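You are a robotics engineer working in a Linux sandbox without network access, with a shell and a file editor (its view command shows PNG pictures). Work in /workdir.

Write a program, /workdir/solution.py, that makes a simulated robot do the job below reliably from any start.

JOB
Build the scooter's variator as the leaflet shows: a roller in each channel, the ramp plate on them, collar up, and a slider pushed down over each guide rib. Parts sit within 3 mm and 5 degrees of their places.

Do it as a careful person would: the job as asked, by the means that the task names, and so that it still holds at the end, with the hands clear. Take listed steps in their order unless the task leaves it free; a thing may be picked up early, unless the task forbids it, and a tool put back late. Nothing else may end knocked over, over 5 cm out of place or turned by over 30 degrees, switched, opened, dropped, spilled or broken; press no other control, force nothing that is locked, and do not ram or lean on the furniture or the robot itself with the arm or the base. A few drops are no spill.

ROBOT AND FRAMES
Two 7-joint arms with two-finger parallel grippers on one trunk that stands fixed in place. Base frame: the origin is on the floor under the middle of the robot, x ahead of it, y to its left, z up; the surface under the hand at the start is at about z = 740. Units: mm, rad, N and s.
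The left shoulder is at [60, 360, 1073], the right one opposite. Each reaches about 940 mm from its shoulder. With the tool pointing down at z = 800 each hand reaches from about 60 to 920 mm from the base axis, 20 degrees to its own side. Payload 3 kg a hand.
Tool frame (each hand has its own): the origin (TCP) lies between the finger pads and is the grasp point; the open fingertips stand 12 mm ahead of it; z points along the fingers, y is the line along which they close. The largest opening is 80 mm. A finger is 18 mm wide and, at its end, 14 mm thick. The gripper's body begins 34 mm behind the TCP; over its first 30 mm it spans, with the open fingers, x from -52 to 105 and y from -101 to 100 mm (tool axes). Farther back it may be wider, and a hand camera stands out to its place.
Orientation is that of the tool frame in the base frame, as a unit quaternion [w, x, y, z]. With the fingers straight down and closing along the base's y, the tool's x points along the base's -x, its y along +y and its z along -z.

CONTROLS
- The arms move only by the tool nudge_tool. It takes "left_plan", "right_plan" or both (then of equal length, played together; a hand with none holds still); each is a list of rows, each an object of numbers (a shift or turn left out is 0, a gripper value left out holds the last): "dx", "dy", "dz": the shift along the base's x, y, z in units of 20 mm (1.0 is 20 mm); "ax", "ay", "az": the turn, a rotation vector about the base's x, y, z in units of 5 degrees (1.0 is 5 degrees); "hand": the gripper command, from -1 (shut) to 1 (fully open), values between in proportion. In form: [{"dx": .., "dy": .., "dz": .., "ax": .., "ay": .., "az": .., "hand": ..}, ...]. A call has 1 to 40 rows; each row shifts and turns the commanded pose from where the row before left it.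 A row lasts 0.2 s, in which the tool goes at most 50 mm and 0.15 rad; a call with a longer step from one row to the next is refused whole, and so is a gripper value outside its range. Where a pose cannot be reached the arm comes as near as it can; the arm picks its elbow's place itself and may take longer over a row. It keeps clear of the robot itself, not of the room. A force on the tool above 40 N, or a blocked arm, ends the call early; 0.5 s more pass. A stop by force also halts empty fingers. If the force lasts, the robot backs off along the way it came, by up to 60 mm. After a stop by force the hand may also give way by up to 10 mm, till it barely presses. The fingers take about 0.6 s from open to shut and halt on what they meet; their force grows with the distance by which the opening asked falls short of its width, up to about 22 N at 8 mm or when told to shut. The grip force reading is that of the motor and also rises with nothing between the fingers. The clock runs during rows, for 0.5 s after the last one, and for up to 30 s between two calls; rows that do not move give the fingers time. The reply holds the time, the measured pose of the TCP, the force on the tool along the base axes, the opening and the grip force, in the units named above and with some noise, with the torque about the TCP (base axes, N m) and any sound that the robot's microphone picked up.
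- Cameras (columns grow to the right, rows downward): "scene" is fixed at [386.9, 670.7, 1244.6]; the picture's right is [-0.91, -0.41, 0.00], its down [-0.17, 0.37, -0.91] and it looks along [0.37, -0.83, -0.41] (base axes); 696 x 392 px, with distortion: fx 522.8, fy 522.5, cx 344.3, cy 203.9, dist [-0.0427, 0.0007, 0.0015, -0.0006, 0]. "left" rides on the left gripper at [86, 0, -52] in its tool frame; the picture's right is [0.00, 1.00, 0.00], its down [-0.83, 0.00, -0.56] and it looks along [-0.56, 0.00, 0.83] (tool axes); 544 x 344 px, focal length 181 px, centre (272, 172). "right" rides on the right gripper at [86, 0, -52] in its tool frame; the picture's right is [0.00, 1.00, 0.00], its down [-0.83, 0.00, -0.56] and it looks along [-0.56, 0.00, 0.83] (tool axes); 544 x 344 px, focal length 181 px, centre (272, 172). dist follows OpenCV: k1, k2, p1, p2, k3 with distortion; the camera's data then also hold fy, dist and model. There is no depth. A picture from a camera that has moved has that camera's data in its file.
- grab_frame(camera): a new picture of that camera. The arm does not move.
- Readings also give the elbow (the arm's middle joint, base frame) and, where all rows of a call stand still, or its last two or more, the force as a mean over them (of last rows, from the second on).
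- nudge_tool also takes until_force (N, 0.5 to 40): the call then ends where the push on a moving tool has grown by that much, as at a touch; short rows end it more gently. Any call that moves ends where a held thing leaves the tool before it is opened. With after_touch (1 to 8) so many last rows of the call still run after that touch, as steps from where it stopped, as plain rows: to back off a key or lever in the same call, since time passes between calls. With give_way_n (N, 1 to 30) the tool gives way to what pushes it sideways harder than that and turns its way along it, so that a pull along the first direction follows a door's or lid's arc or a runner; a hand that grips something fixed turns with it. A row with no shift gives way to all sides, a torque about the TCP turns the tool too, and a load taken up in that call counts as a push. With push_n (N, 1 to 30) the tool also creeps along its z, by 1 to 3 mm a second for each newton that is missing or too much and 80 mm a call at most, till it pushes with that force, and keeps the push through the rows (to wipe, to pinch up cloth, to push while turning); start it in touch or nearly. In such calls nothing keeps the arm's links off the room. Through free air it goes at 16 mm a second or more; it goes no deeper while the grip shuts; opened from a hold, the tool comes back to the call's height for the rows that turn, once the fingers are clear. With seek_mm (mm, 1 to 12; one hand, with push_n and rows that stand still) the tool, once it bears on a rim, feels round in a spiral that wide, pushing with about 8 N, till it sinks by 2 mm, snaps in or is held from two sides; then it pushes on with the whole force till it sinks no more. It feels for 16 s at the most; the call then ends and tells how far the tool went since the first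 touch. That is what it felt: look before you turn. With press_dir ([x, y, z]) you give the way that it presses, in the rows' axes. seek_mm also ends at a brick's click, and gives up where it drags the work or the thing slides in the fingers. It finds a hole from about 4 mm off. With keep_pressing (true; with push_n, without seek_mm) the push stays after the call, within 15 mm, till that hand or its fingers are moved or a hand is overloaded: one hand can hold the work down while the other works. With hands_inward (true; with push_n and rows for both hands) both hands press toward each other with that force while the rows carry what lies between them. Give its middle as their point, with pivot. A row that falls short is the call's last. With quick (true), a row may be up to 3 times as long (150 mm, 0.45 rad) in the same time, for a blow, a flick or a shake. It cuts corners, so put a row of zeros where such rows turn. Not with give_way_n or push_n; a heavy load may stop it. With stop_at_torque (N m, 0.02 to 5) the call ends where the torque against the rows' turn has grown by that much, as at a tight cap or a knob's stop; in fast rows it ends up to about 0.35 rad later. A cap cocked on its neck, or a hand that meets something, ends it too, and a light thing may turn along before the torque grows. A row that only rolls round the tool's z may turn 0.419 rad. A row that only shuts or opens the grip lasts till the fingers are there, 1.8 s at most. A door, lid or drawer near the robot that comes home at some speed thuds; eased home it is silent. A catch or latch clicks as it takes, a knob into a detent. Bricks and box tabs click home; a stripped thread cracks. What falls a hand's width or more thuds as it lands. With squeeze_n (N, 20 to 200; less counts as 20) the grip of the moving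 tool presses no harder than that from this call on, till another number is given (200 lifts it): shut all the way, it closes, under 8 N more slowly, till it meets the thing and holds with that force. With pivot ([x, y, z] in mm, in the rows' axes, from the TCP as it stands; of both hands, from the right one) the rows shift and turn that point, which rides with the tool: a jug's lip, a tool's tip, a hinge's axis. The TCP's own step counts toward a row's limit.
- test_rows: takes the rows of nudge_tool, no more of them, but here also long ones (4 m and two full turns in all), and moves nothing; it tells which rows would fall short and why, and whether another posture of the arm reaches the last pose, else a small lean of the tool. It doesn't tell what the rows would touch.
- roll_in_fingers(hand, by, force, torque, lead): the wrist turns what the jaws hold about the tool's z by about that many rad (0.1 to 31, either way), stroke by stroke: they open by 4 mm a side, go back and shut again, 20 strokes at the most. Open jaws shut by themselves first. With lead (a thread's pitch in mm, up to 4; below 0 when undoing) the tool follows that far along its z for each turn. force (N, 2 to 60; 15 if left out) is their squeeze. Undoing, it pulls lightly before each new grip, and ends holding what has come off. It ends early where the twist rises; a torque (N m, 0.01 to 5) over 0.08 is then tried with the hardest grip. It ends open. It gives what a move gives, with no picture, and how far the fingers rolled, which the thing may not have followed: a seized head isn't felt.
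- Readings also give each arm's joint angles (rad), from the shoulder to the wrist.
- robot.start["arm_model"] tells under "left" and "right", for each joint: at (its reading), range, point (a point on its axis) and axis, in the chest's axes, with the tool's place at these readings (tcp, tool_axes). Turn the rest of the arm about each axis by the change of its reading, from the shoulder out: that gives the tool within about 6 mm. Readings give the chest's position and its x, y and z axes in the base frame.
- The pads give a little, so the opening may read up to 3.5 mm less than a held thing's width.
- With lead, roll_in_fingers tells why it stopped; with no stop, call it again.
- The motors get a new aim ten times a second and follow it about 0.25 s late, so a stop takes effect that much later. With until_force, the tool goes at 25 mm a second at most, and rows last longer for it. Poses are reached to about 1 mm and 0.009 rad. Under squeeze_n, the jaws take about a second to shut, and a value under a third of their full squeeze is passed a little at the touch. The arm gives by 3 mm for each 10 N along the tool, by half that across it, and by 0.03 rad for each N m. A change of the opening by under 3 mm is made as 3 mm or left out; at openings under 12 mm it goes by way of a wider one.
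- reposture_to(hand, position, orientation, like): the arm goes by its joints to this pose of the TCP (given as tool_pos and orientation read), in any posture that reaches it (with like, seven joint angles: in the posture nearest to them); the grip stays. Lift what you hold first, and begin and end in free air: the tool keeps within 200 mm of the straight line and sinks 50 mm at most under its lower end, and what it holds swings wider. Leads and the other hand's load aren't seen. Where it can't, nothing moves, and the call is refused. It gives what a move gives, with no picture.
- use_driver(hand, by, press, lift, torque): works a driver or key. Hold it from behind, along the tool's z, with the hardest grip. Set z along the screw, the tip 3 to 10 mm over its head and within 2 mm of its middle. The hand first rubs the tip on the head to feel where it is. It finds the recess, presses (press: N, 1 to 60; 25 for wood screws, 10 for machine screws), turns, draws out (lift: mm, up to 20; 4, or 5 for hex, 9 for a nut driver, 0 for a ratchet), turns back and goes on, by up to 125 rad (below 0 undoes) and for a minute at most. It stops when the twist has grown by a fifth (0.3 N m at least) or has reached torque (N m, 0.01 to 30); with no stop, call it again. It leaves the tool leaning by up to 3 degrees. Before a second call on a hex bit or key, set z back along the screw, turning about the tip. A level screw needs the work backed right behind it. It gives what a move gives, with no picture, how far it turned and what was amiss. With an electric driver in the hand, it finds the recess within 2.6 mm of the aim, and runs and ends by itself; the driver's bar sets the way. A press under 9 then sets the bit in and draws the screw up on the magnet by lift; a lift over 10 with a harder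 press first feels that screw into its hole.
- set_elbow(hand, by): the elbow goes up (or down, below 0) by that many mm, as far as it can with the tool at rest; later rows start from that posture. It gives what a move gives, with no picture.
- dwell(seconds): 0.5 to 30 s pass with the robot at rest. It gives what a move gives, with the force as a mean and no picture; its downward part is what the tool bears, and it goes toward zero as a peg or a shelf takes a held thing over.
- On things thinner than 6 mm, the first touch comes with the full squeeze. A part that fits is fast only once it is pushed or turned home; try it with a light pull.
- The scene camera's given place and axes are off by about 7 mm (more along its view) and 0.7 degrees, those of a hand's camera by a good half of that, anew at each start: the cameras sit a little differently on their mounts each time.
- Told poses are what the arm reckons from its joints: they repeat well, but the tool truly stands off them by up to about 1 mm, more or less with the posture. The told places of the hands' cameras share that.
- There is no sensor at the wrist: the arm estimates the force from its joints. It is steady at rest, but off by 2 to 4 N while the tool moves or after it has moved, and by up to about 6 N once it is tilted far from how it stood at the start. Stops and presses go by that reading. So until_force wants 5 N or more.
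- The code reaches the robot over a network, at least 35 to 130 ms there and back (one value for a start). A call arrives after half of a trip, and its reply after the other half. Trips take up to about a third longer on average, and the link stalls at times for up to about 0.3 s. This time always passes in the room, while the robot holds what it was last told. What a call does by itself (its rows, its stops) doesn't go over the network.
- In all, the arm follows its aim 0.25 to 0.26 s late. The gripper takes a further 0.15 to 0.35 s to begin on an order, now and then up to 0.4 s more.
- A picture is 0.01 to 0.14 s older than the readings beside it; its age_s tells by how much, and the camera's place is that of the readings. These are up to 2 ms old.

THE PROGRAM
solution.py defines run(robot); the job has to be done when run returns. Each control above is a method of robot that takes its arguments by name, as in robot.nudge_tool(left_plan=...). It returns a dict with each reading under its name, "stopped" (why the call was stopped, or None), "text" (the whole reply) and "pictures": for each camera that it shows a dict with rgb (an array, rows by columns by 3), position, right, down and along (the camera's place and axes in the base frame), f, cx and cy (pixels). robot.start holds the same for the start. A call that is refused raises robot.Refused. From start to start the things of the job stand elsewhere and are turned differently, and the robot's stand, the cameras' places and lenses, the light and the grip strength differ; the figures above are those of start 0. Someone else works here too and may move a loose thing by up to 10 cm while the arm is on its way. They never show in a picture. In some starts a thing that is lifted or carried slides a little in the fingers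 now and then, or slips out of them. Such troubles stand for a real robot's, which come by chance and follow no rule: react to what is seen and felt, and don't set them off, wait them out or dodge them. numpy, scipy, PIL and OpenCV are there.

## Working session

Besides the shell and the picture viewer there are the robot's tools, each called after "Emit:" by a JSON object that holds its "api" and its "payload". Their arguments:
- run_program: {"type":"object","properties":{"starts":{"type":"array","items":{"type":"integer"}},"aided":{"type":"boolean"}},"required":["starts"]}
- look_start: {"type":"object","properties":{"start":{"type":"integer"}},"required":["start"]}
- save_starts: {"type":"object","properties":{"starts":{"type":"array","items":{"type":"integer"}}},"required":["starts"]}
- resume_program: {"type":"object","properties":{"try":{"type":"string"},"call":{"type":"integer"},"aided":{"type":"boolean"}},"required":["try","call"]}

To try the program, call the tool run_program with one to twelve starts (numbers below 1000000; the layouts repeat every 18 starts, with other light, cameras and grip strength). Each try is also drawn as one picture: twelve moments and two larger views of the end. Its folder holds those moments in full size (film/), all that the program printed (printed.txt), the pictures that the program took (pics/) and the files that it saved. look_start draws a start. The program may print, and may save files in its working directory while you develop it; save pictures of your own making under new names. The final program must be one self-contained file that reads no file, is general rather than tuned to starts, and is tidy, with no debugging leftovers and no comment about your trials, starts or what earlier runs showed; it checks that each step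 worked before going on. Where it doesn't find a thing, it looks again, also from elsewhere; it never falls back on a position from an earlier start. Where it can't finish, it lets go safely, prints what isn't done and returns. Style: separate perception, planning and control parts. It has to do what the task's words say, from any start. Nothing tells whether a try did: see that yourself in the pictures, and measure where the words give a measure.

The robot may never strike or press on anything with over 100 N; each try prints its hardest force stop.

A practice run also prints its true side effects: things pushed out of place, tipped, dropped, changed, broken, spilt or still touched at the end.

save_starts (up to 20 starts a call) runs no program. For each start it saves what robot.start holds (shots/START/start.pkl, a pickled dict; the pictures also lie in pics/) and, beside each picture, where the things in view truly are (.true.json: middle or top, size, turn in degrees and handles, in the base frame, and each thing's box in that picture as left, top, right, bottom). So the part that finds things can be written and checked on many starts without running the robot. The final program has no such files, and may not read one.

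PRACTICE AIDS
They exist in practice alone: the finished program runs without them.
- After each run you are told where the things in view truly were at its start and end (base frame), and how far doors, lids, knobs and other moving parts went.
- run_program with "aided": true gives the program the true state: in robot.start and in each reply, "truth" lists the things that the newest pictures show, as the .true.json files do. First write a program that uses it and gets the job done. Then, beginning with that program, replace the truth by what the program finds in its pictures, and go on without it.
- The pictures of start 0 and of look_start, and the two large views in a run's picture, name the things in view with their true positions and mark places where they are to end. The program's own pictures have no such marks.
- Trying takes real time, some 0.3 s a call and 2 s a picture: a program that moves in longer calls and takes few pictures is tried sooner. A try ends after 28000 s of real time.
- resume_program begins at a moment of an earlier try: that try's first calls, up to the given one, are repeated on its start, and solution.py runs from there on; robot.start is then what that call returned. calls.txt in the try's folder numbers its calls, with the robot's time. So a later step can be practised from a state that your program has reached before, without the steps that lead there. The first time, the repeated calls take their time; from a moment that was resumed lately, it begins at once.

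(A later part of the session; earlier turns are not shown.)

```bash
cd /workdir && cat src/30_finding.py src/40_scene.py
```

```text
# --------------------------------------------------------------------------------------
# Perception: finding things by colour in several pictures at once
# --------------------------------------------------------------------------------------

BENCH_HEIGHT = 740.0
WOOD_TONE = np.array([0.19, -0.36, 0.0])


def tones(view, board=None):
    """Per pixel the logarithms of red over green, blue over green and brightness, less the board's."""
    logs = np.log(view.smooth + 4)
    image = np.dstack([logs[..., 0] - logs[..., 1], logs[..., 2] - logs[..., 1], logs.mean(-1)])
    if board is not None:
        grid = box_corners(*(np.linspace(-0.48, 0.48, 25) * size for size in BOARD_SIZE), [0])
        pixels = view.project(apply(board, grid))
        found = image[tuple(pixels[view.inside(pixels)].astype(int).T[::-1])]
        found = found[np.linalg.norm((found - WOOD_TONE)[:, :2], axis=1) < 0.2]
        if len(found) > 10:
            return (image - np.median(found, 0)).astype(np.float32)
    return (image - WOOD_TONE - [0, 0, np.median(image[..., 2])]).astype(np.float32)


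def ramp(values, zero, one):
    return np.clip((values - zero) / (one - zero), 0, 1)


def near_tone(image, red, blue, spread):
    return ramp(np.hypot(image[..., 0] - red, image[..., 1] - blue), 1.5 * spread, spread)


def is_wood(image):
    return near_tone(image, 0, 0, 0.12)


def is_bench(image):
    return near_tone(image, -0.36, 0.13, 0.08)


def is_grey(image):
    return near_tone(image, -0.14, 0.29, 0.09)


def is_white(image):
    return is_grey(image) * ramp(image[..., 2], -0.1, 0.1)


def is_slate(image):
    return is_grey(image) * ramp(image[..., 2], -0.1, -0.3)


def is_gold(image):
    return ramp(image[..., 1], -0.2, -0.35) * ramp(image[..., 0], -0.35, -0.2)


def is_dark(image):
    return (1 - is_gold(image)) * ramp(image[..., 2], 0.1, -0.1)


def is_green(image):
    return ramp(image[..., 0], -0.48, -0.63) * ramp(image[..., 1], 0.2, 0.1)


def is_green_or_gold(image):
    """A roller is green around a brass core, which is most of what shows when it stands on end."""
    return np.maximum(is_green(image), is_gold(image))


def disc(radius):
    return cv2.getStructuringElement(cv2.MORPH_ELLIPSE, (2 * int(radius) + 1,) * 2)


class Overview:
    """Several views laid over each other on a level grid, where each votes on what is there."""

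    CELL = 1.5

    def __init__(self, views, board, centre, half_size):
        self.views, self.images = views, [tones(view, board) for view in views]
        axes = [np.arange(c - half, c + half, self.CELL) for c, half in zip(centre, half_size)]
        self.places = np.stack(np.meshgrid(*axes, indexing="ij"), -1)

    def vote(self, judge, height, things=()):
        """The mean verdict on the points at this height, of the views that show them past these things."""
        points = np.dstack([self.places, np.full(self.places.shape[:2], height)])
        total, weights = 0.0, 1e-3
        for view, image in zip(self.views, self.images):
            pixels = view.project(points)
            shown = sample(view.clear(things).astype(np.float32), pixels) * view.inside(pixels)
            weight = shown * (200 / np.linalg.norm(points - view.eye, axis=-1)) ** 2
            total, weights = total + weight * judge(sample(image, pixels)), weights + weight
        return (total / weights).astype(np.float32)

    def peaks(self, votes, size, least):
        """The places, best first, where a patch of that size gets at least that mean vote."""
        kernel = disc(size / 2 / self.CELL).astype(np.float32)
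        merit = cv2.filter2D(votes, -1, kernel / kernel.sum())
        merit = cv2.GaussianBlur(merit, (0, 0), size / 8 / self.CELL)
        found = []
        while merit.max() >= least and len(found) < 20:
            best = np.unravel_index(merit.argmax(), merit.shape)
            found.append((self.places[best], float(merit[best])))
            merit[np.linalg.norm(self.places - self.places[best], axis=-1) < size + 4] = 0
        return found

    def patches(self, mask):
        """The places in each connected part of the mask, the largest first."""
        count, labels = cv2.connectedComponents(mask.astype(np.uint8))
        sizes = np.bincount(labels.ravel())
        return [self.places[labels == i] for i in 1 + np.argsort(-sizes[1:])[:40]]


# --------------------------------------------------------------------------------------
# Perception: the work place and the parts in it
# --------------------------------------------------------------------------------------

SHAPES = {"roller": ROLLER, "plate": PLATE, "slider": SLIDER}
SEATS = {"roller": ROLLER_SEATS, "plate": [shift(z=PLATE_SEAT)], "slider": SLIDER_SEATS}
RESTS = {"roller": ROLLER_RESTS + [shift(z=CRADLE_HEIGHT)], "slider": SLIDER_RESTS}
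YAWS = {"roller": range(0, 180, 15), "plate": range(0, 120, 8), "slider": range(0, 360, 10)}
TUMBLES = {"roller": [turn("x", angle) for angle in (0, 25, 50, 90)], "slider": SLIDER_RESTS}
# How a small part shows from afar: its colour, the height and size of the patch, and the vote that it gets at least.
LOOKS = {"roller": (is_green_or_gold, 12, 12, 0.3), "slider": (is_slate, 9, 14, 0.2)}
# Points on top of a seated roller and plate, and points on the plate around a slider's notch.
ROLLER_MARKS, PLATE_MARKS = box_corners((-3, 0, 3), (-4, 0, 4), [8.6]), ring_points(25, PLATE_THICKNESS)
NOTCH_MARKS = np.array([mark for mark in box_corners(np.arange(-16, 3, 0.7), np.arange(-17.5, 18, 0.7), [0.7])
                        if mark[0] < -5.6 or abs(mark[1]) > 7.5])
SEAT_PLAY = {"roller": (0.5, 0.5, 0.3, 2, FIXED, 2), "plate": (1, 1, 2, 3, 3, 3), "slider": (1, 1, 1.5, 3, 3, 3)}
# How far from its seat, in mm and degrees, a seated part may seem to be.
SEAT_LIMITS = {"roller": (2.5, 5), "plate": (2.5, 4), "slider": (3.2, 7)}
LEAST_SUPPORT = 0.3
LEAFLET_WIDTH, LEAFLET_DEPTH, LEAFLET_HEIGHT = 420.0, 180.0, 270.0


def block(corners, at=np.eye(4)):
    """A thing of which only the bulk matters."""
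    shape = Shape(10.0)
    shape.add_solid(corners)
    return shape, at


def find_board(views):
    """The board's pose; its y points away from the robot."""
    level = BENCH_HEIGHT + BOARD_THICKNESS
    overview = Overview(views, None, (780, 0), (330, 560))
    wood = cv2.morphologyEx(np.uint8(overview.vote(is_wood, level) > 0.5), cv2.MORPH_OPEN, disc(4))
    for patch in overview.patches(wood)[:3]:
        centre, size, angle = cv2.minAreaRect(np.float32(patch))
        if np.abs(np.sort(size) - sorted(BOARD_SIZE)).max() < 40:
            yaw = wrapped(angle + 90 * (size[0] > size[1]), 180) - 90
            fit = fit_shape(BOARD, shift(*centre, level) @ turn("z", yaw), views,
                            (6, 6, 3, FIXED, FIXED, 2), (7, 5, 3, 2, 2))
            if fit.support > LEAST_SUPPORT:
                return fit.pose
    raise Setback("the board is not in sight")


def find_bench(overview, board):
    """The bench, and walls that keep the hand from whatever stands beside it."""
    top = overview.vote(lambda layer: is_bench(layer) + is_wood(layer), board[2, 3] - BOARD_THICKNESS) > 0.5
    places = overview.patches(cv2.morphologyEx(np.uint8(top), cv2.MORPH_OPEN, disc(8)))[0]
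    x, y, _ = apply(inverse(board), np.c_[places, np.zeros(len(places))]).T
    front, left, right = y.min() - 4, x.min() - 4, x.max() + 4
    return [block(box_corners((left, right), (front, 800), (-60, -BOARD_THICKNESS)), board),
            *(block(box_corners(xs, (front + 150, 800), (-60, 300)), board)
              for xs in ((left - 400, left - 100), (right + 100, right + 400)))]


def find_leaflet(overview, board):
    """The leaflet's stand, as a ramp that rises from its lower edge."""
    level = board[2, 3] - BOARD_THICKNESS
    behind = (overview.places - board[:2, 3]) @ board[:2, 1] > BOARD_SIZE[1] / 2
    white = (overview.vote(is_white, level, [(BOARD, board)]) > 0.6) & behind
    patches = [patch for patch in overview.patches(cv2.morphologyEx(np.uint8(white), cv2.MORPH_OPEN, disc(2)))
               if len(patch) > 300]
    if not patches:
        return []
    hull = cv2.approxPolyDP(cv2.convexHull(np.float32(np.vstack(patches))), 3, True)[:, 0]
    start, end = max(zip(hull, np.roll(hull, -1, 0)), key=lambda edge: edge[0][1] - edge[1][1])
    length = apart(start, end)
    half = max(length, 2 * LEAFLET_WIDTH - length) / 2 + 10
    at = shift(*(start + end) / 2, level) @ turn("z", np.degrees(np.arctan2(*(end - start)[::-1])))
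    return [block(np.vstack([box_corners((-half, half), (-4, 300), [0]),
                             box_corners((-half, half), (LEAFLET_DEPTH - 4, 300), [LEAFLET_HEIGHT])]), at)]


def find_pulley(overview, board):
    for place, _ in overview.peaks(overview.vote(is_grey, board[2, 3] + 45), 2 * RIM_OUTSIDE, 0.3):
        if on_board(board, place, 0):
            guesses = [shift(*place, board[2, 3]) @ turn("z", yaw) for yaw in range(0, 120, 8)]
            fit = search_shape(PULLEY, guesses, overview.views, 8, (3, 3, 2, FIXED, FIXED, 5), finalists=5)[0]
            if fit.support > LEAST_SUPPORT:
                return fit.pose
    raise Setback("the pulley is not in sight")


def on_board(board, places, margin):
    """Whether these places lie on the board, widened by the margin."""
    local = (np.asarray(places)[..., :2] - board[:2, 3]) @ board[:2, :2]
    return np.all(np.abs(local) < np.array(BOARD_SIZE) / 2 + margin, -1)


def clearest_views(views, place, things, count=3):
    """The nearest views that show what is at this place past these things."""
    around = place + ring_points(6, 0, 8)
    return sorted(views, key=lambda view: np.linalg.norm(view.eye - place)
                  + 1000 * view.hidden(around, things).mean())[:count]


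def locate(kind, place, views, board, things):
    """The best fit of a part that rests, in any of its ways, on the board or the bench near that place."""
    floors = [board[2, 3]] * bool(on_board(board, place, 8))
    floors += [board[2, 3] - BOARD_THICKNESS] * (not on_board(board, place, -2))
    blockers = [(shape, pose) for shape, pose in things if apart(pose[:3, 3], place) < 150] + [(BOARD, board)]
    guesses = [shift(*place[:2], floor) @ turn("z", yaw) @ rest
               for floor in floors for rest in RESTS[kind] for yaw in YAWS[kind]]
    views = clearest_views(views, np.append(place[:2], floors[0] + 16), blockers)
    return search_shape(SHAPES[kind], guesses, views, 6, (2, 2, 0.5, FIXED, FIXED, 6), blockers,
                        finalists=16 if kind == "slider" else 8)[0]


def golden_disc(place, views, board, things):
    """The pose, near that place, of a disc of the plate's size that is gold inside its rim and not gold outside."""
    verdicts = []
    for view in views:
        image = tones(view, board)
        doubtful = ~view.clear(things) | (image[..., 2] > 0.25)
        verdicts.append(cv2.GaussianBlur(np.maximum(is_gold(image), np.float32(0.5 * doubtful)), (0, 0), 1.5))
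    rims = np.vstack([ring_points(PLATE_RADIUS + margin, PLATE_THICKNESS / 2, 30) for margin in (-3, 3)])
    best = np.array([[*place[:2], board[2, 3] + 30, 0, 0, 0]])
    for spread in np.geomspace(1, 0.02, 12):
        tried = np.random.normal(best[np.random.randint(len(best), size=3000)], spread * np.array([20, 20, 25, 0.5, 0.5, 0]))
        points = rims @ Rotation.from_rotvec(-tried[:, 3:]).as_matrix() + tried[:, None, :3]
        votes = sum(np.where(view.inside(pixels := view.project(points)), sample(verdict, pixels), 0.5)
                    for view, verdict in zip(views, verdicts))
        best = tried[np.argsort(votes @ np.repeat([-1, 1], 30))[:40]]
    return twisted(shift(*best[0, :3]), best[0, 3:])


def locate_plate(place, views, board, things, more_guesses=()):
    """The best fit of the plate, at any height and tilt near that place."""
    rough = golden_disc(place, views, board, things)
    views = clearest_views(views, rough[:3, 3] + 16 * UP, things)
    fit = search_shape(PLATE, [*(rough @ turn("z", yaw) for yaw in YAWS["plate"]), *more_guesses], views, 2.4,
                       (3, 3, 3, 4, 4, 6), things, finalists=6)[0]
    if angle_between(fit.pose[:3, 2], UP) < 2:
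        level = shift(*fit.pose[:3, 3]) @ turn("z", yaw_of(fit.pose))
        return fit_shape(PLATE, level, views, (2, 2, 2, FIXED, FIXED, 3), (3, 2, 1.5, 1.5), things)
    return fit


def locate_fallen(kind, place, views, terrain, things, more_guesses=()):
    """The best fit of a part that has fallen onto other things near that place, and lies there any way up."""
    guesses = np.array([shift(*(place[:2] + offset[:2])) @ turn("z", yaw) @ tumble for tumble in TUMBLES[kind]
                        for yaw in range(0, 360, 15)
                        for offset in box_corners((-3, 0, 3), (-3, 0, 3), [0])])
    guesses[:, 2, 3] -= terrain.room_under(guesses, skin_points(np.vstack(SHAPES[kind].corners), 2), 0)
    blockers = [(shape, pose) for shape, pose in things if apart(pose[:3, 3], place) < 100]
    return search_shape(SHAPES[kind], [*guesses, *more_guesses], views, 1.6, (2, 2, 2, 10, 10, 10), blockers, 24)[0]


@dataclass(eq=False)
class Part:
    kind: str
    pose: np.ndarray
    exact: bool = False     # whether it has been seen from close by where it now lies

    @property
    def middle(self):
        return apply(self.pose, (0, 0, COLLAR_TOP / 2 if self.kind == "plate" else 0))


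class Scene:
    """What is where: the furniture, the pulley with what is seated in it, and the loose parts."""

    def __init__(self, views):
        self.board = find_board(views)
        overview = Overview(views, self.board, self.board[:2, 3], (300, 560))
        self.pulley = find_pulley(overview, self.board)
        self.board[2, 3] = (self.board[2, 3] + self.pulley[2, 3]) / 2
        room = find_bench(overview, self.board) + find_leaflet(overview, self.board)
        heights = Terrain(room).height(overview.places, 8)
        self.open_places = (heights < self.board[2, 3]) * cv2.erode(np.uint8(heights > 0), disc(16))
        self.ground = Terrain(room + [(BOARD, self.board)])
        self.stands, self.loose, self.seated = [], [], {}

    def free_seats(self, kind):
        return [number for number in range(len(SEATS[kind])) if (kind, number) not in self.seated]

    def parts(self, kind):
        return [part for part in self.loose if part.kind == kind]

    def in_pulley(self, part):
        return apart(part.middle, self.pulley[:3, 3]) < RIM_OUTSIDE and part.middle[2] > self.pulley[2, 3] + CHANNEL_FLOOR

    def missing(self, kind):
        return max(0, len(self.free_seats(kind)) - len(self.parts(kind)))

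    def is_vacant(self, pose, but=None):
        return all(np.linalg.norm((pose - part.pose)[:3, 3]) > 10 for part in self.loose if part is not but)

    def assembly(self):
        return [(PULLEY, self.pulley)] + [(SHAPES[kind], self.pulley @ pose) for (kind, _), pose in self.seated.items()]

    def things(self, without=None):
        return self.assembly() + self.stands + [(SHAPES[part.kind], part.pose)
                                                for part in self.loose if part is not without]

    def terrain(self, without=None):
        return Terrain(self.things(without), self.ground)

    def free_cradles(self):
        return [pose for shape, pose in self.stands if shape is CRADLE
                and all(apart(pose[:3, 3], part.pose[:3, 3]) > 20 for part in self.loose)]

    def note_stand(self, part):
        """A roller or the plate that lies above the board shows where its stand is."""
        place, height = part.pose[:3, 3], part.pose[2, 3] - self.board[2, 3]
        if part.kind == "roller" and abs(height - CRADLE_HEIGHT) < 2:
            stand = CRADLE, part.pose
        elif part.kind == "plate" and abs(height - PLATE_STAND_HEIGHT) < 3 and angle_between(part.pose[:3, 2], UP) < 2:
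            stand = block(np.vstack([ring_points(26, 0), ring_points(26, -PLATE_STAND_HEIGHT)]), part.pose)
        else:
            return
        self.stands = [other for other in self.stands if apart(other[1][:3, 3], place) > 15] + [stand]

    def find_loose(self, views):
        """Finds anew the parts on the board and the bench; a known one that does not show wants a closer look."""
        overview = Overview(views, self.board, self.board[:2, 3], (300, 560))
        level, known, self.loose = self.board[2, 3], [part for part in self.loose if not self.in_pulley(part)], []
        if self.missing("plate"):
            votes = np.maximum(*(overview.vote(is_gold, level + height) for height in (13, RIM_TOP)))
            self.adopt("plate", [locate_plate(place, views, self.board, self.assembly())
                                 for place, _ in overview.peaks(votes * self.open_places, 80, 0.25)[:3]], known)
        beside = self.open_places * (np.linalg.norm(overview.places - self.pulley[:2, 3], axis=-1) > PEDESTAL_RADIUS + 3)
        for kind, (judge, height, size, least) in LOOKS.items():
            if not self.missing(kind):
                continue
            screens = self.assembly() + [(SHAPES[part.kind], part.pose) for part in self.loose]
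            votes = np.maximum(overview.vote(judge, level + height, screens) * on_board(self.board, overview.places, 6),
                               overview.vote(judge, level + height - BOARD_THICKNESS, screens + [(BOARD, self.board)]))
            self.adopt(kind, [locate(kind, place, views, self.board, screens)
                              for place, _ in overview.peaks(votes * beside, size, least)[:self.missing(kind) + 3]], known)
        self.loose += [Part(part.kind, part.pose) for part in known
                       if self.is_vacant(part.pose) and (part.kind != "plate" or self.missing("plate"))]

    def adopt(self, kind, fits, known):
        """Takes the best of these fits for the parts that are missing."""
        for fit in sorted(fits, key=lambda fit: -fit.merit):
            if fit.support > LEAST_SUPPORT and self.missing(kind) and self.is_vacant(fit.pose):
                same = [part for part in known if part.kind == kind and apart(part.pose[:3, 3], fit.pose[:3, 3]) < 4]
                self.loose.append(same[0] if same else Part(kind, fit.pose))
                self.note_stand(self.loose[-1])

    def find_fallen(self, kind, views):
        """Finds parts that lie in the pulley but not in a seat."""
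        judge, _, size, least = LOOKS[kind]
        overview = Overview(views, self.board, self.pulley[:2, 3], (50 + size,) * 2)
        votes = overview.vote(judge, self.pulley[2, 3] + SEATS[kind][0][2, 3] + 8, self.assembly()[1:])
        votes *= np.linalg.norm(overview.places - self.pulley[:2, 3], axis=-1) < RIM_INSIDE - 2
        fits = []
        for place, _ in overview.peaks(votes, size, 2 * least)[:self.missing(kind) + 3]:
            unseated = [shift(z=z) @ self.pulley @ SEATS[kind][number] for number in self.free_seats(kind)
                        for z in range(3, 16, 2) if apart((self.pulley @ SEATS[kind][number])[:3, 3], place) < 12]
            fits.append(locate_fallen(kind, place, views, self.terrain(), self.things(), unseated))
        for fit in sorted(fits, key=lambda fit: -fit.merit):
            if fit.support > 1.4 * LEAST_SUPPORT and self.missing(kind) and all(
                    np.linalg.norm((fit.pose - pose)[:3, 3]) > 10 for _, pose in self.things()):
                self.loose.append(Part(kind, fit.pose, exact=True))

    def shown_closely(self, part, views):
        around = part.middle + ring_points(10, 0, 8)
        return all(np.linalg.norm(view.eye - part.pose[:3, 3]) < 135 and not view.hidden(around, self.things(part)).any()
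                   for view in views)

    def refine(self, part, views):
        """Fits a part anew in close views, and tells whether it is still there."""
        if part.kind == "plate":
            fit = locate_plate(part.pose[:3, 3], views, self.board, self.things(part), [part.pose])
        else:
            fit = locate(part.kind, part.pose[:3, 3], views, self.board, self.things(part))
        there = fit.support > LEAST_SUPPORT and self.is_vacant(fit.pose, part)
        if there:
            part.pose, part.exact = fit.pose, True
            self.note_stand(part)
        return there

    def confirm(self, part, view):
        """Fits a part anew in a last view before it is taken, and tells whether it can still be there."""
        shape, others = SHAPES[part.kind], self.things(part)
        if seen_edges(view, shape, part.pose, others)[3].sum() < 0.6 * seen_edges(view, shape, part.pose)[3].sum() + 1:
            return True
        fit = fit_shape(shape, part.pose, [view], (3, 3, 0.3, FIXED, FIXED, 4), (5, 4, 3, 2, 1.5, 1.5), others)
        part.pose = fit.pose
        return fit.support > LEAST_SUPPORT

    def refit_pulley(self, views, load=()):
        """Fits the pulley anew, since it can turn on its post, and tells whether that worked."""
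        def fit_turned(angle):
            return fit_shape(PULLEY, self.pulley @ turn("z", angle), views, (2, 2, 1.5, FIXED, FIXED, 3),
                             (5, 4, 3, 2, 1.5, 1.5), self.things()[1:] + list(load))

        fit = fit_turned(0)
        if fit.support < 0.55:
            turned = max(map(fit_turned, range(-56, 61, 8)), key=lambda other: other.support)
            fit = turned if turned.support > fit.support + 0.05 else fit
        if fit.support > LEAST_SUPPORT:
            self.pulley = fit.pose
        return fit.support > LEAST_SUPPORT

    def colour_share(self, judge, marks, views, blockers):
        """How much of a colour the views show at these points."""
        votes = [judge(sample(tones(view, self.board), view.project(marks)[None]))[0, ~view.hidden(marks, blockers)]
                 for view in views]
        return np.concatenate(votes).sum() / max(sum(map(len, votes)), len(marks) / 2)

    def presence(self, kind, seat, views, others):
        """How well the colours bear out a part in this seat, from 0 to 1.

        An empty notch is as dark as a slider, so a slider is told by the plate that it hides.
        """
        if kind != "slider":
            judge, marks = (is_green, ROLLER_MARKS) if kind == "roller" else (is_gold, PLATE_MARKS)
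            return self.colour_share(judge, apply(seat, marks), views, others)
        hidden = [NOTCH_MARKS[SLIDER.blocks(NOTCH_MARKS, apply(inverse(seat), view.eye), skin=1.0)] for view in views]
        return max((self.colour_share(is_dark, apply(seat, marks), [view], others)
                    for marks, view in zip(hidden, views) if len(marks) > 12), default=0.0)

    def fit_in_seat(self, kind, number, views):
        """The fit of a part in this seat, and its presence there."""
        seat = self.pulley @ SEATS[kind][number]
        others = [(PULLEY, self.pulley)] + [(SHAPES[key[0]], self.pulley @ pose) for key, pose in self.seated.items()
                                            if key != (kind, number)]
        return (fit_shape(SHAPES[kind], seat, views, SEAT_PLAY[kind], blockers=others, frame=seat),
                self.presence(kind, seat, views, others))

    def check_seat(self, kind, number, views):
        """Notes and tells whether a part sits well in this seat."""
        fit, presence = self.fit_in_seat(kind, number, views)
        seat = self.pulley @ SEATS[kind][number]
        offsets = np.linalg.norm((fit.pose - seat)[:3, 3]), np.degrees(np.linalg.norm(rotation_between(seat, fit.pose)))
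        if fit.support > 1.2 * LEAST_SUPPORT and presence > 0.4 and np.less(offsets, SEAT_LIMITS[kind]).all():
            self.seated[kind, number] = SEATS[kind][number]
        else:
            self.seated.pop((kind, number), None)
        return (kind, number) in self.seated

    def check_seats(self, views):
        """Checks the seats that can be seen: the plate hides the rollers under it, even where it lies askew."""
        if self.check_seat("plate", 0, views):
            for number in range(len(SLIDER_SEATS)):
                self.check_seat("slider", number, views)
            return
        for number, seat in enumerate(ROLLER_SEATS):
            if self.colour_share(is_gold, apply(self.pulley @ seat, ROLLER_MARKS), views, [(PULLEY, self.pulley)]) < 0.2:
                self.check_seat("roller", number, views)
```

```bash
cd /workdir && cat src/50_planning.py src/55_routes.py
```

```text
# --------------------------------------------------------------------------------------
# Planning: reach and clearance
# --------------------------------------------------------------------------------------

SHOULDERS = {"left": np.array([60.0, 360, 1073]), "right": np.array([60.0, -360, 1073])}
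TWIST_MIDDLE, TWIST_RANGE = {"left": -45.0, "right": 45.0}, 152.0
FLANGE_BACK, WRIST_OFFSET, WRIST_REACH, REACH_MARGIN = 207.0, 88.0, 719.4, 8.0
FINGERTIP, FINGER_PLAY, WIDEST = 12.0, 6.0, 80


def tool_pose(position, roll, lean=0.0):
    """Roll is the heading that the camera looks toward; a lean above 0 lowers the camera's side."""
    return shift(*position) @ turn("z", roll) @ turn("y", -lean) @ np.diag([-1.0, 1, -1, 1])


def lean_of(tools):
    return np.degrees(np.arctan2(-tools[..., 2, 0], -tools[..., 2, 2]))


def flange_of(tools):
    return tools[..., :3, 3] - FLANGE_BACK * tools[..., :3, 2]


def heading_to(side, points):
    ahead = points - SHOULDERS[side]
    return np.degrees(np.arctan2(ahead[..., 1], ahead[..., 0]))


def twist_of(side, tools):
    """How far the last joint is from the middle of its range."""
    roll = np.degrees(np.arctan2(-tools[..., 0, 1], tools[..., 1, 1]))
    return wrapped(roll - heading_to(side, flange_of(tools)) - TWIST_MIDDLE[side])


def spare_reach(side, tools):
    ahead = flange_of(tools) - SHOULDERS[side]
    depth = np.sum(ahead * tools[..., :3, 2], -1)
    across = np.linalg.norm(ahead - depth[..., None] * tools[..., :3, 2], axis=-1)
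    return WRIST_REACH - np.hypot(depth, across - WRIST_OFFSET)


def posture_cost(side, tools):
    """How awkward these tool poses are for an arm; infinite where it cannot take them."""
    spare, twist = spare_reach(side, tools), np.abs(twist_of(side, tools))
    cost = np.maximum(0, 30 - spare) / 30 + np.maximum(0, twist - 120) / 30
    return np.where((spare > REACH_MARGIN) & (twist < TWIST_RANGE), cost, np.inf)


def skin_points(corners, spacing):
    """Points spread over the hull of these corners."""
    points = []
    for a, b, c in corners[ConvexHull(corners).simplices]:
        count = int(2 * np.linalg.norm([b - a, c - a, c - b], axis=1).max() / spacing) + 1
        u, v = np.nonzero(np.add.outer(np.arange(count + 1), np.arange(count + 1)) <= count)
        points.append(a + np.outer(u / count, b - a) + np.outer(v / count, c - a))
    points = np.vstack([corners, *points])
    return points[np.unique(np.round(points / spacing), axis=0, return_index=True)[1]]


def hand_body_points():
    """The palm with its cable box, the camera with its bracket, and the wrist, in the tool frame."""
    solids = ([box_corners((-17, 17), (-93, 93), [-34]), box_corners((-20, 20), (-102, 102), (-44, -100)),
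               ring_points(33, -80)],
              [box_corners((-52, -20), (-16, 16), (-45, -80))],
              [box_corners((77, 90), (-16, 16), [-47]), box_corners((60, 105), (-16, 16), (-61, -80))],
              [box_corners([20], (-8, 8), (-82, -96)), box_corners([64], (-8, 8), (-65, -79))],
              [ring_points(50, -100), ring_points(62, -150), ring_points(62, -200)])
    return np.vstack([skin_points(np.vstack(solid), spacing) for solid, spacing in zip(solids, (7, 6, 7, 7, 30))])


@functools.lru_cache(None)
def finger_points(narrowest, widest):
    """What the fingers sweep between two openings: their tips, and the rest of them."""
    inner, outer = narrowest / 2, widest / 2
    tip = skin_points(np.vstack([box_corners((-8.8, 8.8), (inner, outer + 14.6), (-6, 9.5)),
                                 box_corners((-6, 6), (inner, outer + 14.6), [FINGERTIP])]), 2.0)
    rest = skin_points(np.vstack([box_corners((-9, 9), (inner + 8, outer + 15.5), [-6]),
                                  box_corners((-10.5, 10.5), (inner + 11, outer + 25.5), (-23, -34))]), 5.0)
    return tuple(np.vstack([points, points * [1, -1, 1]]) for points in (tip, rest))


HAND_BODY = hand_body_points()


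class Terrain:
    """The height of everything that stands about, on a grid of 1 mm."""

    CORNER, CELLS = np.array([250.0, -800.0]), (1000, 1600)

    def __init__(self, things, beneath=None):
        self.heights = np.zeros(self.CELLS, np.float32) if beneath is None else beneath.heights.copy()
        self.widened = {}
        for shape, pose in things:
            for corners, planes in zip(shape.corners, shape.planes):
                self._stamp(apply(pose, corners), planes @ inverse(pose))

    def _stamp(self, corners, planes):
        low = np.clip(np.floor(corners[:, :2].min(0) - self.CORNER), 0, self.CELLS).astype(int)
        high = np.clip(np.ceil(corners[:, :2].max(0) - self.CORNER) + 1, 0, self.CELLS).astype(int)
        x, y = np.ix_(*(np.arange(a, b) + c for a, b, c in zip(low, high, self.CORNER)))
        top = np.full((x.size, y.size), corners[:, 2].max())
        bottom = np.full(top.shape, corners[:, 2].min())
        for a, b, c, d in planes:
            level = (0.3 * np.hypot(a, b) - d - a * x - b * y) / (c if abs(c) > 1e-6 else 1e-6)
            if c > -1e-6:
                top = np.minimum(top, level)
            else:
                bottom = np.maximum(bottom, level)
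        patch = self.heights[low[0]:high[0], low[1]:high[1]]
        np.maximum(patch, np.where(top >= bottom, top, 0), out=patch)

    def height(self, points, radius=0):
        """The greatest height within that radius of each point."""
        if radius not in self.widened:
            disc = cv2.getStructuringElement(cv2.MORPH_ELLIPSE, (2 * radius + 1,) * 2)
            self.widened[radius] = cv2.dilate(self.heights, disc)
        i, j = (np.clip(np.rint(points[..., k] - self.CORNER[k]), 0, self.CELLS[k] - 1).astype(int)
                for k in (0, 1))
        return self.widened[radius][i, j]

    def room_under(self, poses, points, radius):
        """How far these points, placed at each of the poses, are above the terrain."""
        rooms = [np.zeros(0)]
        for first in range(0, len(poses), 200):
            some = poses[first:first + 200]
            places = points @ np.swapaxes(some[:, :3, :3], 1, 2) + some[:, None, :3, 3]
            rooms.append((places[..., 2] - self.height(places, radius)).min(1))
        return np.concatenate(rooms)

    def room_for_hand(self, tools, narrowest, widest, radius=1, least=0.0):
        """How far the hand could go down from each pose, with that much room beside the fingertips.

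        Answers below the least are only rough.
        """
        tips, fingers = finger_points(round(narrowest), round(widest))
        room = self.room_under(tools, HAND_BODY, radius + 5) - 3
        for points, more in ((fingers, 2), (tips, 0)):
            open_ones = room > least
            room[open_ones] = np.minimum(room[open_ones], self.room_under(tools[open_ones], points, radius + more))
        return room


class HollowTerrain(Terrain):
    """The terrain as it is for what comes in from the side, and so may pass under the pulley's eaves."""

    def __init__(self, things, beneath, pulley):
        super().__init__(things, beneath)
        self.foot = pulley[:3, 3]
        self.floor = Terrain([(PEDESTAL, pulley)] + [(shape, pose) for shape, pose in things
                                                     if pose[2, 3] < self.foot[2] + EAVES_HEIGHT and shape is not PULLEY],
                             beneath)

    def height(self, points, radius=0):
        x, y, z = np.moveaxis(points - self.foot, -1, 0)
        under = z + radius + 1 < EAVES_HEIGHT - EAVES_SLOPE * np.maximum(PULLEY_RADIUS - np.hypot(x, y), 0)
        return np.where(under, self.floor.height(points, radius), super().height(points, radius))


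def crossing(side, start, end):
    """Tool poses from start to end that keep the wrist in reach and its last joint in range."""
    ends = np.array([start, end])
    flanges, twists, leans = flange_of(ends), twist_of(side, ends), lean_of(ends)
    count = int(max(np.linalg.norm(flanges[1] - flanges[0]) / 30, apart(start[:3, 3], end[:3, 3]) / 30,
                    abs(twists[1] - twists[0]) / 7, abs(leans[1] - leans[0]) / 7)) + 1
    poses = []
    for share in np.linspace(0, 1, count + 1)[1:-1]:
        mix = np.array([1 - share, share])
        flange = mix @ flanges
        pose = tool_pose(flange, heading_to(side, flange) + TWIST_MIDDLE[side] + mix @ twists, mix @ leans)
        pose = pose @ shift(z=FLANGE_BACK)
        pose[2, 3] = mix @ ends[:, 2, 3]
        poses.append(pose)
    return np.array([start, *poses, end])


def plan_path(side, start, end, terrain, gaps, load=None, margin=10.0):
    """The poses from start to end, in one arch that is no higher than the hand and the points of its load need."""
    poses = crossing(side, start, end)
    if load is not None:
        poses[1:-1, 2, 3] = min(start[2, 3], end[2, 3])
    dense = np.array([[moved_to(near, (a + share * (b - a))[:3, 3])
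                       for share, near in ((0, a), (0.33, a), (0.67, b), (1, b))] for a, b in zip(poses, poses[1:])])
    dense = dense.reshape(-1, 4, 4)
    room = terrain.room_for_hand(dense, min(gaps), max(gaps), radius=8, least=-np.inf)
    if load is not None:
        room = np.minimum(room, terrain.room_under(dense, load, 8))
    needs = np.where(room < margin, dense[:, 2, 3] + margin - room, 0).reshape(-1, 4).max(1)
    needs = np.maximum(np.r_[needs, 0], np.r_[0, needs])
    arch = np.minimum(np.maximum.accumulate(needs), np.maximum.accumulate(needs[::-1])[::-1])
    poses[:, 2, 3] = np.maximum(poses[:, 2, 3], arch)
    return poses


def load_points(kind, held):
    """Points on a held part, in the tool frame."""
    return apply(held, skin_points(np.vstack(SHAPES[kind].corners), 8))


def camera_pose(eye, roll, lean):
    """The tool's pose that puts the camera there."""
    return tool_pose(eye, roll, lean) @ shift(*-NOMINAL_MOUNT[:3, 3])


def plan_looks(target, terrain, things, starts, gap, baseline=70.0):
    """An arm and two tool poses, side by side, from which its camera sees the target closely.

    starts holds the pose of each arm. Where no look is possible, there are no poses.
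    """
    tools, costs = [], []
    for roll, lean, slant, distance in itertools.product(range(0, 360, 20), (24, 12, 0, -15, -30), (-10, 5, 22, 40, 58),
                                                         (85, 105, 135, 175)):
        if 2 <= slant - lean <= 48:
            eye = apply(shift(*target) @ turn("z", roll) @ turn("y", -slant), distance * UP)
            tools.append([camera_pose(eye, roll, lean) @ shift(y=s * baseline / 2) for s in (-1, 1)])
            costs.append(distance / 30 + abs(lean) / 40 + abs(slant - 28) / 40)
    tools = np.array(tools)
    room = terrain.room_for_hand(tools.reshape(-1, 4, 4), gap, gap, radius=6).reshape(-1, 2).min(1)
    options = []
    for side, start in starts.items():
        detour = (np.abs(twist_of(side, tools[:, 0]) - twist_of(side, start)) / 200
                  + np.linalg.norm(tools[:, 0, :3, 3] - start[:3, 3], axis=1) / 400)
        totals = np.where(room > 8, costs, np.inf) + posture_cost(side, tools).sum(1) + detour
        options += [(total, side, pair) for total, pair in zip(totals, tools) if np.isfinite(total)]
    around, best = target + ring_points(9, -3, 6), (np.inf, None, [])
    screens = [(shape, inverse(pose)) for shape, pose in things if apart(pose[:3, 3], target) < 150]
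    for total, side, pair in sorted(options, key=lambda option: option[0]):
        if total >= best[0]:
            break
        for eye in (pair @ NOMINAL_MOUNT)[:, :3, 3]:
            total += 4 * np.any([shape.blocks(apply(back, around), apply(back, eye)) for shape, back in screens], 0).mean()
        if total < best[0]:
            best = total, side, sorted(pair, key=lambda tool: apart(tool[:3, 3], starts[side][:3, 3]))
    return best[1:]


def plan_top_view(side, start, eye, terrain, gap):
    """The pose nearest to the start that holds the camera at the eye, looking down."""
    tools = np.array([camera_pose(eye, roll, lean) for roll in range(0, 360, 15) for lean in (-15, -25, -35)])
    costs = (posture_cost(side, tools) + np.abs(twist_of(side, tools) - twist_of(side, start)) / 100
             + np.maximum(0, lean_of(tools) + 25) / 10)
    costs[terrain.room_for_hand(tools, gap, gap, radius=6) < 8] = np.inf
    if not np.isfinite(costs.min()):
        raise Setback("there is no place to look from")
    return tools[costs.argmin()]


# --------------------------------------------------------------------------------------
# Planning: grasps, and the routes that take a part to its seat
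# --------------------------------------------------------------------------------------

def pad_cover(tool, face):
    """The area of a face, given as points of 1 mm2 each, that lies under the pad."""
    x, _, z = apply(inverse(tool), face).T
    return np.sum((np.abs(x) < 8.5) & (z < FINGERTIP - 0.3) & (z > -6) & (np.abs(x) + z < 17.7))


def face_points(half_width, half_height, round_off=False):
    x, z = np.meshgrid(np.arange(0.5 - half_width, half_width), np.arange(0.5 - half_height, half_height))
    points = np.stack([x, 0 * x, z], -1).reshape(-1, 3)
    return points[np.hypot(x, z).ravel() < half_width] if round_off else points


def grasps_across(width, frame, face, angles, depths, offsets=(0,)):
    """Grasps that close along the y of frame, turned about it; face is what the pads press on, in that frame."""
    for angle, depth, offset in itertools.product(angles, depths, offsets):
        tool = turn("y", angle) @ tool_pose((offset, 0, FINGERTIP - depth), 0)
        cover = pad_cover(tool, face)
        if cover >= min(38, 0.7 * len(face)):
            for end in (0, 180):
                yield frame @ tool @ turn("z", end), width, 150 / cover + abs(offset) / 10


class Grasps:
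    """The ways to hold a part: the tool's poses in its frame, the widths, and how poor each hold is."""

    def __init__(self, likenesses, seating, *others):
        self.likenesses = np.array(likenesses)      # the turns that leave the part looking the same
        seating = list(seating)
        self.tools, self.widths, self.costs = map(np.array, zip(*itertools.chain(seating, *others)))
        self.seating = np.arange(len(self.tools)) < len(seating)


AROUND = np.arange(0, 360, 7.5)
GRASPS = {
    "roller": Grasps([turn("z", end) @ turn("y", angle) for end in (0, 180) for angle in range(0, 360, 5)],
                     grasps_across(ROLLER_LENGTH, np.eye(4), face_points(8.5, 8.5, round_off=True), [0],
                                   (-4, -3, -2, -1, 0, 1), (0, -3.5, 3.5, -5, 5, -6.5, 6.5)),
                     grasps_across(2 * ROLLER_RADIUS, turn("z", 90), face_points(7, 3), AROUND, (3, 6))),
    "plate": Grasps([turn("z", angle) for angle in (0, 120, 240)],
                    (grasp for heading in range(0, 180, 15) for grasp in grasps_across(
                        2 * COLLAR_RADIUS, shift(z=9.5) @ turn("z", heading), face_points(5, 5),
                        np.arange(-24, 25, 6), (1, 3.5)))),
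    "slider": Grasps([np.eye(4)],
                     grasps_across(17, shift(z=4.25), face_points(6, 4), AROUND, (0.5, 2, 3.2, 5.5, 8), (0, -4, 4)),
                     grasps_across(12, shift(z=4.25) @ turn("z", 90), face_points(8.5, 4), AROUND, (0.5, 3, 5.5, 8)),
                     grasps_across(17, shift(1.7) @ turn("x", 90), face_points(4, 4), AROUND, (3, 5), (0, -4.5, 4.5)))}

# Where the fingers may leave a part, in the frame of its seat, and at what cost: a roller falls the last bit.
RELEASES = {"roller": [(shift(1.2, 0, 6), 0), (shift(1.2, 0, 7), 0.6), (shift(1.2, 0, 8.2), 2)],
            "plate": [(np.eye(4), 0)], "slider": [(shift(z=0.5), 0)]}
ROOM_TO_REST = {"roller": 32, "plate": 52, "slider": 32}
LEG_COST, EASY_LEG, LEAST_ROOM = 3.0, 14.0, 0.8
BITES, MOST_TRIED = (-2, 1, 3, 5, 8, 12), 40000


def crowding(tools, width, terrain):
    """How tight it is for the hand at these poses; infinite where it does not fit."""
    room = terrain.room_for_hand(tools, width, width + FINGER_PLAY)
    costs = np.where(room > LEAST_ROOM, np.maximum(0, 2 - room) / 2, np.inf)
    free = np.isfinite(costs)
    costs[free] += terrain.room_for_hand(tools[free], width, width + FINGER_PLAY, 3) < LEAST_ROOM
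    return costs


class Access:
    """What each grasp of a part at one pose costs each arm."""

    def __init__(self, kind, pose, terrain, seat=None, extra=0.0):
        grasps = GRASPS[kind]
        self.pose, self.seat = pose, seat
        tools = (pose @ grasps.likenesses)[:, None] @ grasps.tools
        lean = np.abs(lean_of(tools))
        level = (np.abs(tools[..., 2, 1]) < 0.1) & (lean < 53) & (grasps.seating | (seat is None))
        costs = np.full((len(SIDES),) + level.shape, np.inf)
        costs[:, level] = [posture_cost(side, tools[level]) for side in SIDES]
        for width in np.unique(grasps.widths):
            chosen = np.isfinite(costs.min(0)) & (grasps.widths == width)
            costs[:, chosen] += crowding(tools[chosen], width, terrain)
        costs += extra + lean / 30 + (lean / 25) ** 2
        self.costs, self.turns = costs.min(1), grasps.likenesses[costs.argmin(1)]


@dataclass
class Leg:
    """One carry: which arm takes the part how, and where it puts it."""
    part: Part
    side: str
    width: float
    turn: np.ndarray        # the likeness of the part, where it lies, that the grasp refers to
    grasp: np.ndarray       # the tool in the frame of that likeness
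    target: np.ndarray      # the pose of that likeness when it is let go
    seat: int               # the number of the seat, or None for a stop on the way
    cost: float
    aside: float = 0.0      # how far the open hand stands off the part, along the closing line
    way_out: tuple = (0.0, 0.0, 0.0)    # the level move from the picking pose to where the hand can rise

    @property
    def opening(self):
        return min(WIDEST, self.width + FINGER_PLAY + 2 * abs(self.aside))

    @property
    def picking_pose(self):
        return self.part.pose @ self.turn @ self.grasp @ shift(y=self.aside)


def cheapest_leg(part, source, targets, onward=0.0):
    """The best carry to one of the targets, after each of which the onward cost is still to pay."""
    grasps = GRASPS[part.kind]
    totals = np.array([target.costs for target in targets]) + np.reshape(onward, (-1, 1, 1)) + source.costs + grasps.costs
    number, side, grasp = np.unravel_index(totals.argmin(), totals.shape)
    target = targets[number]
    return Leg(part, SIDES[side], grasps.widths[grasp], source.turns[side, grasp], grasps.tools[grasp],
               target.pose @ target.turns[side, grasp], target.seat, totals.min() + LEG_COST)


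def free_spots(scene, terrain, room, inset=22):
    """Places this far in from the board's near edge that have this much room around them."""
    spots = apply(scene.board, box_corners(np.linspace(-240, 240, 13), [inset - BOARD_SIZE[1] / 2], [0]))
    return sorted(spots[terrain.height(spots, room) < scene.board[2, 3] + 1], key=lambda spot: abs(spot[1]))


def stopping_poses(part, scene, terrain):
    """Where a part can be set down to be taken anew, and at what cost: near the board's edge, or on a cradle."""
    spots = free_spots(scene, terrain, ROOM_TO_REST[part.kind])[:4]
    if part.kind == "roller":
        return [(pose, 0) for pose in scene.free_cradles()] + [
            (shift(*spot) @ turn("z", yaw) @ ROLLER_RESTS[0], 3) for spot in spots for yaw in range(0, 180, 30)]
    rests = SLIDER_RESTS[:5] if part.kind == "slider" else [np.eye(4)]
    return [(shift(*spot) @ turn("z", yaw) @ rest, 0) for spot in spots for rest in rests for yaw in range(0, 360, 30)]


def relayed_leg(part, source, seats, scene):
    """The first carry of the best route that sets the part down on the way, up to three times."""
    terrain = scene.terrain(part)
    stops = [Access(part.kind, pose, terrain, None, extra) for pose, extra in stopping_poses(part, scene, terrain)]
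    if not stops:
        return None
    table, finish = np.array([stop.costs for stop in stops]), np.min([seat.costs for seat in seats], 0)
    for _ in range(3):
        onward = (table + finish + GRASPS[part.kind].costs).min((1, 2)) + LEG_COST
        finish = np.minimum(finish, (table + onward[:, None, None]).min(0))
    return cheapest_leg(part, source, stops, onward)


def nips(part):
    """Tool poses from all sides, aslant too, whose fingertips just reach the part; and its widths there."""
    solids = SHAPES[part.kind].corners[:1 if part.kind == "plate" else None]
    bulk = np.vstack([skin_points(apply(part.pose, corners), 3) for corners in solids])
    angles = box_corners(range(0, 360, 3), np.arange(-48, 49, 1.5), range(-12, 13, 3))
    tools = np.tile(np.eye(4), (len(angles), 1, 1))
    tools[:, :3, :3] = Rotation.from_euler("ZYX", angles, degrees=True).as_matrix() * [-1, 1, -1]
    a, b = (bulk[(tools[:, :3, :3] @ [0, 4.5 * s, 1] @ bulk.T).argmin(1), None] @ tools[:, :3, :3] for s in (-1, 1))
    across = tools[:, :3, 1] @ bulk.T
    origins = np.c_[(a + b)[..., 0] / 2, (across.min(1) + across.max(1)) / 2, np.maximum(a, b)[..., 2] - FINGERTIP]
    tools[:, :3, 3] = np.einsum("nij,nj->ni", tools[:, :3, :3], origins)
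    shifts = [(np.abs(a - b)[:, 0, 0] / 2 + abs(x) < 6.5, shift(x)) for x in (-5, -2.5, 0, 2.5, 5)]
    return (np.concatenate([tools[fits] @ offset for fits, offset in shifts]),
            np.concatenate([np.ptp(across, axis=1)[fits] for fits, _ in shifts]))


def way_from_eaves(points, pulley):
    """The level move, away from the pulley, after which none of these points is under its eaves."""
    offsets = points - pulley[:3, 3]
    depth = PULLEY_RADIUS + 2 - np.hypot(*offsets[offsets[:, 2] < EAVES_HEIGHT, :2].T).min(initial=np.inf)
    return max(depth, 0) * unit(offsets.mean(0) * [1, 1, 0])


def way_out(leg, scene, hollow, solid):
    """The shortest level move, across the closing line, that frees hand and part from under the pulley's eaves."""
    tool, lift = leg.picking_pose, shift(z=3)
    way = unit(np.cross(tool[:3, 1], UP))
    way *= np.copysign(1, way @ (tool - scene.pulley)[:3, 3])
    poses = np.array([shift(*(length * way)) @ tool for length in range(0, 61, 6)])
    hand = np.vstack([HAND_BODY, *finger_points(round(leg.opening), round(leg.opening))])
    load = load_points(leg.part.kind, inverse(leg.grasp))
    passable = (hollow.room_under(poses, hand, 0) > -0.5) & (hollow.room_under(lift @ poses, load, 0) > 0)
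    passable[0] = True
    free = solid.room_under(lift @ poses, np.vstack([hand, load]), 0) > -(3 * scene.in_pulley(leg.part))
    ends = np.nonzero(free & np.logical_and.accumulate(passable))[0]
    return None if not len(ends) else way * (6 * ends[0] + 4 * (ends[0] > 0))


def tight_holds(part, scene):
    """The best holds, with scant margins, on a part that none of the usual grasps reaches.

    Where only one finger gets near, the hand stands aside and sweeps the part in as it shuts. The bite
    is how far the fingertips pass the part's widest points; a poor one may only upset the part.
    """
    whole, rest = (HollowTerrain(scene.things(without), scene.ground, scene.pulley) for without in (None, part))
    solid = scene.terrain(part)
    centred, widths = nips(part)
    off_centre = np.abs(np.sum((part.middle - centred[:, :3, 3]) * centred[:, :3, 0], 1))
    flaws = (widths / 6 + off_centre / 6 + 5 * np.abs(centred[:, 2, 1]) + np.abs(lean_of(centred)) / 40
             + np.random.uniform(0, 0.6, len(centred)))
    for opening, way in itertools.product((round(widths.min()) + 12, 46, 62, WIDEST), (-1, 1)):
        asides = way * (opening - FINGER_PLAY + 1 - widths) / 2
        fingers, swept = np.vstack(finger_points(opening, opening)), finger_points(round(widths.min()), opening)[0]
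        tried = np.random.permutation(np.nonzero(way * asides > 0)[0])
        for bite in BITES:
            tools = centred[tried]
            tools[:, :3, 3] += asides[tried, None] * tools[:, :3, 1] + bite * tools[:, :3, 2]
            spares = np.array([np.where(np.abs(twist_of(side, tools)) < TWIST_RANGE, spare_reach(side, tools), 0)
                               for side in SIDES])
            margins = spares.max(0, initial=0)
            margins[np.nonzero(margins > 1)[0][MOST_TRIED:]] = 0
            for terrain, points, radius, grace in ((rest, HAND_BODY[::25], 2, 0), (whole, fingers[::25], 0, 1.5),
                                                   (rest, HAND_BODY[::5], 2, 0), (whole, fingers[::4], 0, 1.5),
                                                   (rest, swept[::9], 1, 2)):
                left = margins > 1
                margins[left] = np.minimum(margins[left], terrain.room_under(tools[left], points, radius) + grace)
            costs = np.maximum(0, 5 - margins) + 8 * np.exp(-bite / 4) + np.abs(asides[tried]) / 20 + flaws[tried]
            for i in np.nonzero(margins > 1)[0][np.argsort(costs[margins > 1])[:8]]:
                leg = Leg(part, SIDES[spares[:, i].argmax()], widths[tried[i]], np.eye(4),
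                          inverse(part.pose) @ centred[tried[i]] @ shift(z=bite), None, None, costs[i], asides[tried[i]])
                leg.way_out = way_out(leg, scene, rest, solid)
                if leg.way_out is not None and spare_reach(leg.side, shift(*leg.way_out) @ tools[i]) > 1:
                    yield leg
            tried = tried[margins > 1]


def first_fetching_leg(parts, scene):
    """A carry that takes one of these parts out of a tight spot and sets it down in the open."""
    for part in parts:
        terrain = scene.terrain(part)
        depth = part.pose[2, 3] - apply(part.pose, np.vstack(SHAPES[part.kind].corners))[:, 2].min()
        places = [place for inset in (75, 50, 22) for place in free_spots(scene, terrain, ROOM_TO_REST[part.kind], inset)]
        for leg in sorted(tight_holds(part, scene), key=lambda leg: leg.cost):
            for place in places:
                leg.target = moved_to(part.pose, place + depth * UP)
                tools = (leg.target @ leg.grasp)[None]
                if (np.isfinite(posture_cost(leg.side, tools))
                        and terrain.room_for_hand(tools, leg.width, leg.width + FINGER_PLAY, 2) > 0):
                    return leg
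    raise Setback(f"there is no way to take hold of the {parts[0].kind}")


def seat_accesses(kind, number, scene, terrain):
    return [Access(kind, scene.pulley @ SEATS[kind][number] @ release, terrain, number, extra)
            for release, extra in RELEASES[kind]]


def cost_if_last(leg, source, scene):
    """What that carry would cost with all the other seats filled."""
    kind = leg.part.kind
    others = [(SHAPES[kind], scene.pulley @ seat) for number, seat in enumerate(SEATS[kind]) if number != leg.seat]
    return cheapest_leg(leg.part, source, seat_accesses(kind, leg.seat, scene, Terrain(others, scene.terrain()))).cost


def plan_leg(kind, scene):
    """The next carry. Parts and seats are paired off, and the pair that can least wait goes first."""
    fallen = sorted(filter(scene.in_pulley, scene.loose), key=lambda part: -part.middle[2])
    if fallen:
        return first_fetching_leg(fallen, scene)
    parts, terrain = scene.parts(kind), scene.terrain()
    sources = [Access(kind, part.pose, scene.terrain(part)) for part in parts]
    seats = [seat_accesses(kind, number, scene, terrain) for number in scene.free_seats(kind)]
    direct = [[cheapest_leg(part, source, seat) for seat in seats] for part, source in zip(parts, sources)]
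    pairs = zip(*linear_sum_assignment([[min(leg.cost, 2 * EASY_LEG) for leg in legs] for legs in direct]))
    easy = [(direct[i][j], sources[i]) for i, j in pairs if direct[i][j].cost < EASY_LEG]
    if easy:
        return max(easy, key=lambda pair: (cost_if_last(*pair, scene), pair[0].cost))[0]
    for part, source, own in zip(parts, sources, direct):
        best = min(filter(None, own + [relayed_leg(part, source, sum(seats, []), scene)]), key=lambda leg: leg.cost)
        if np.isfinite(best.cost):
            return best
    return first_fetching_leg(parts, scene)
```

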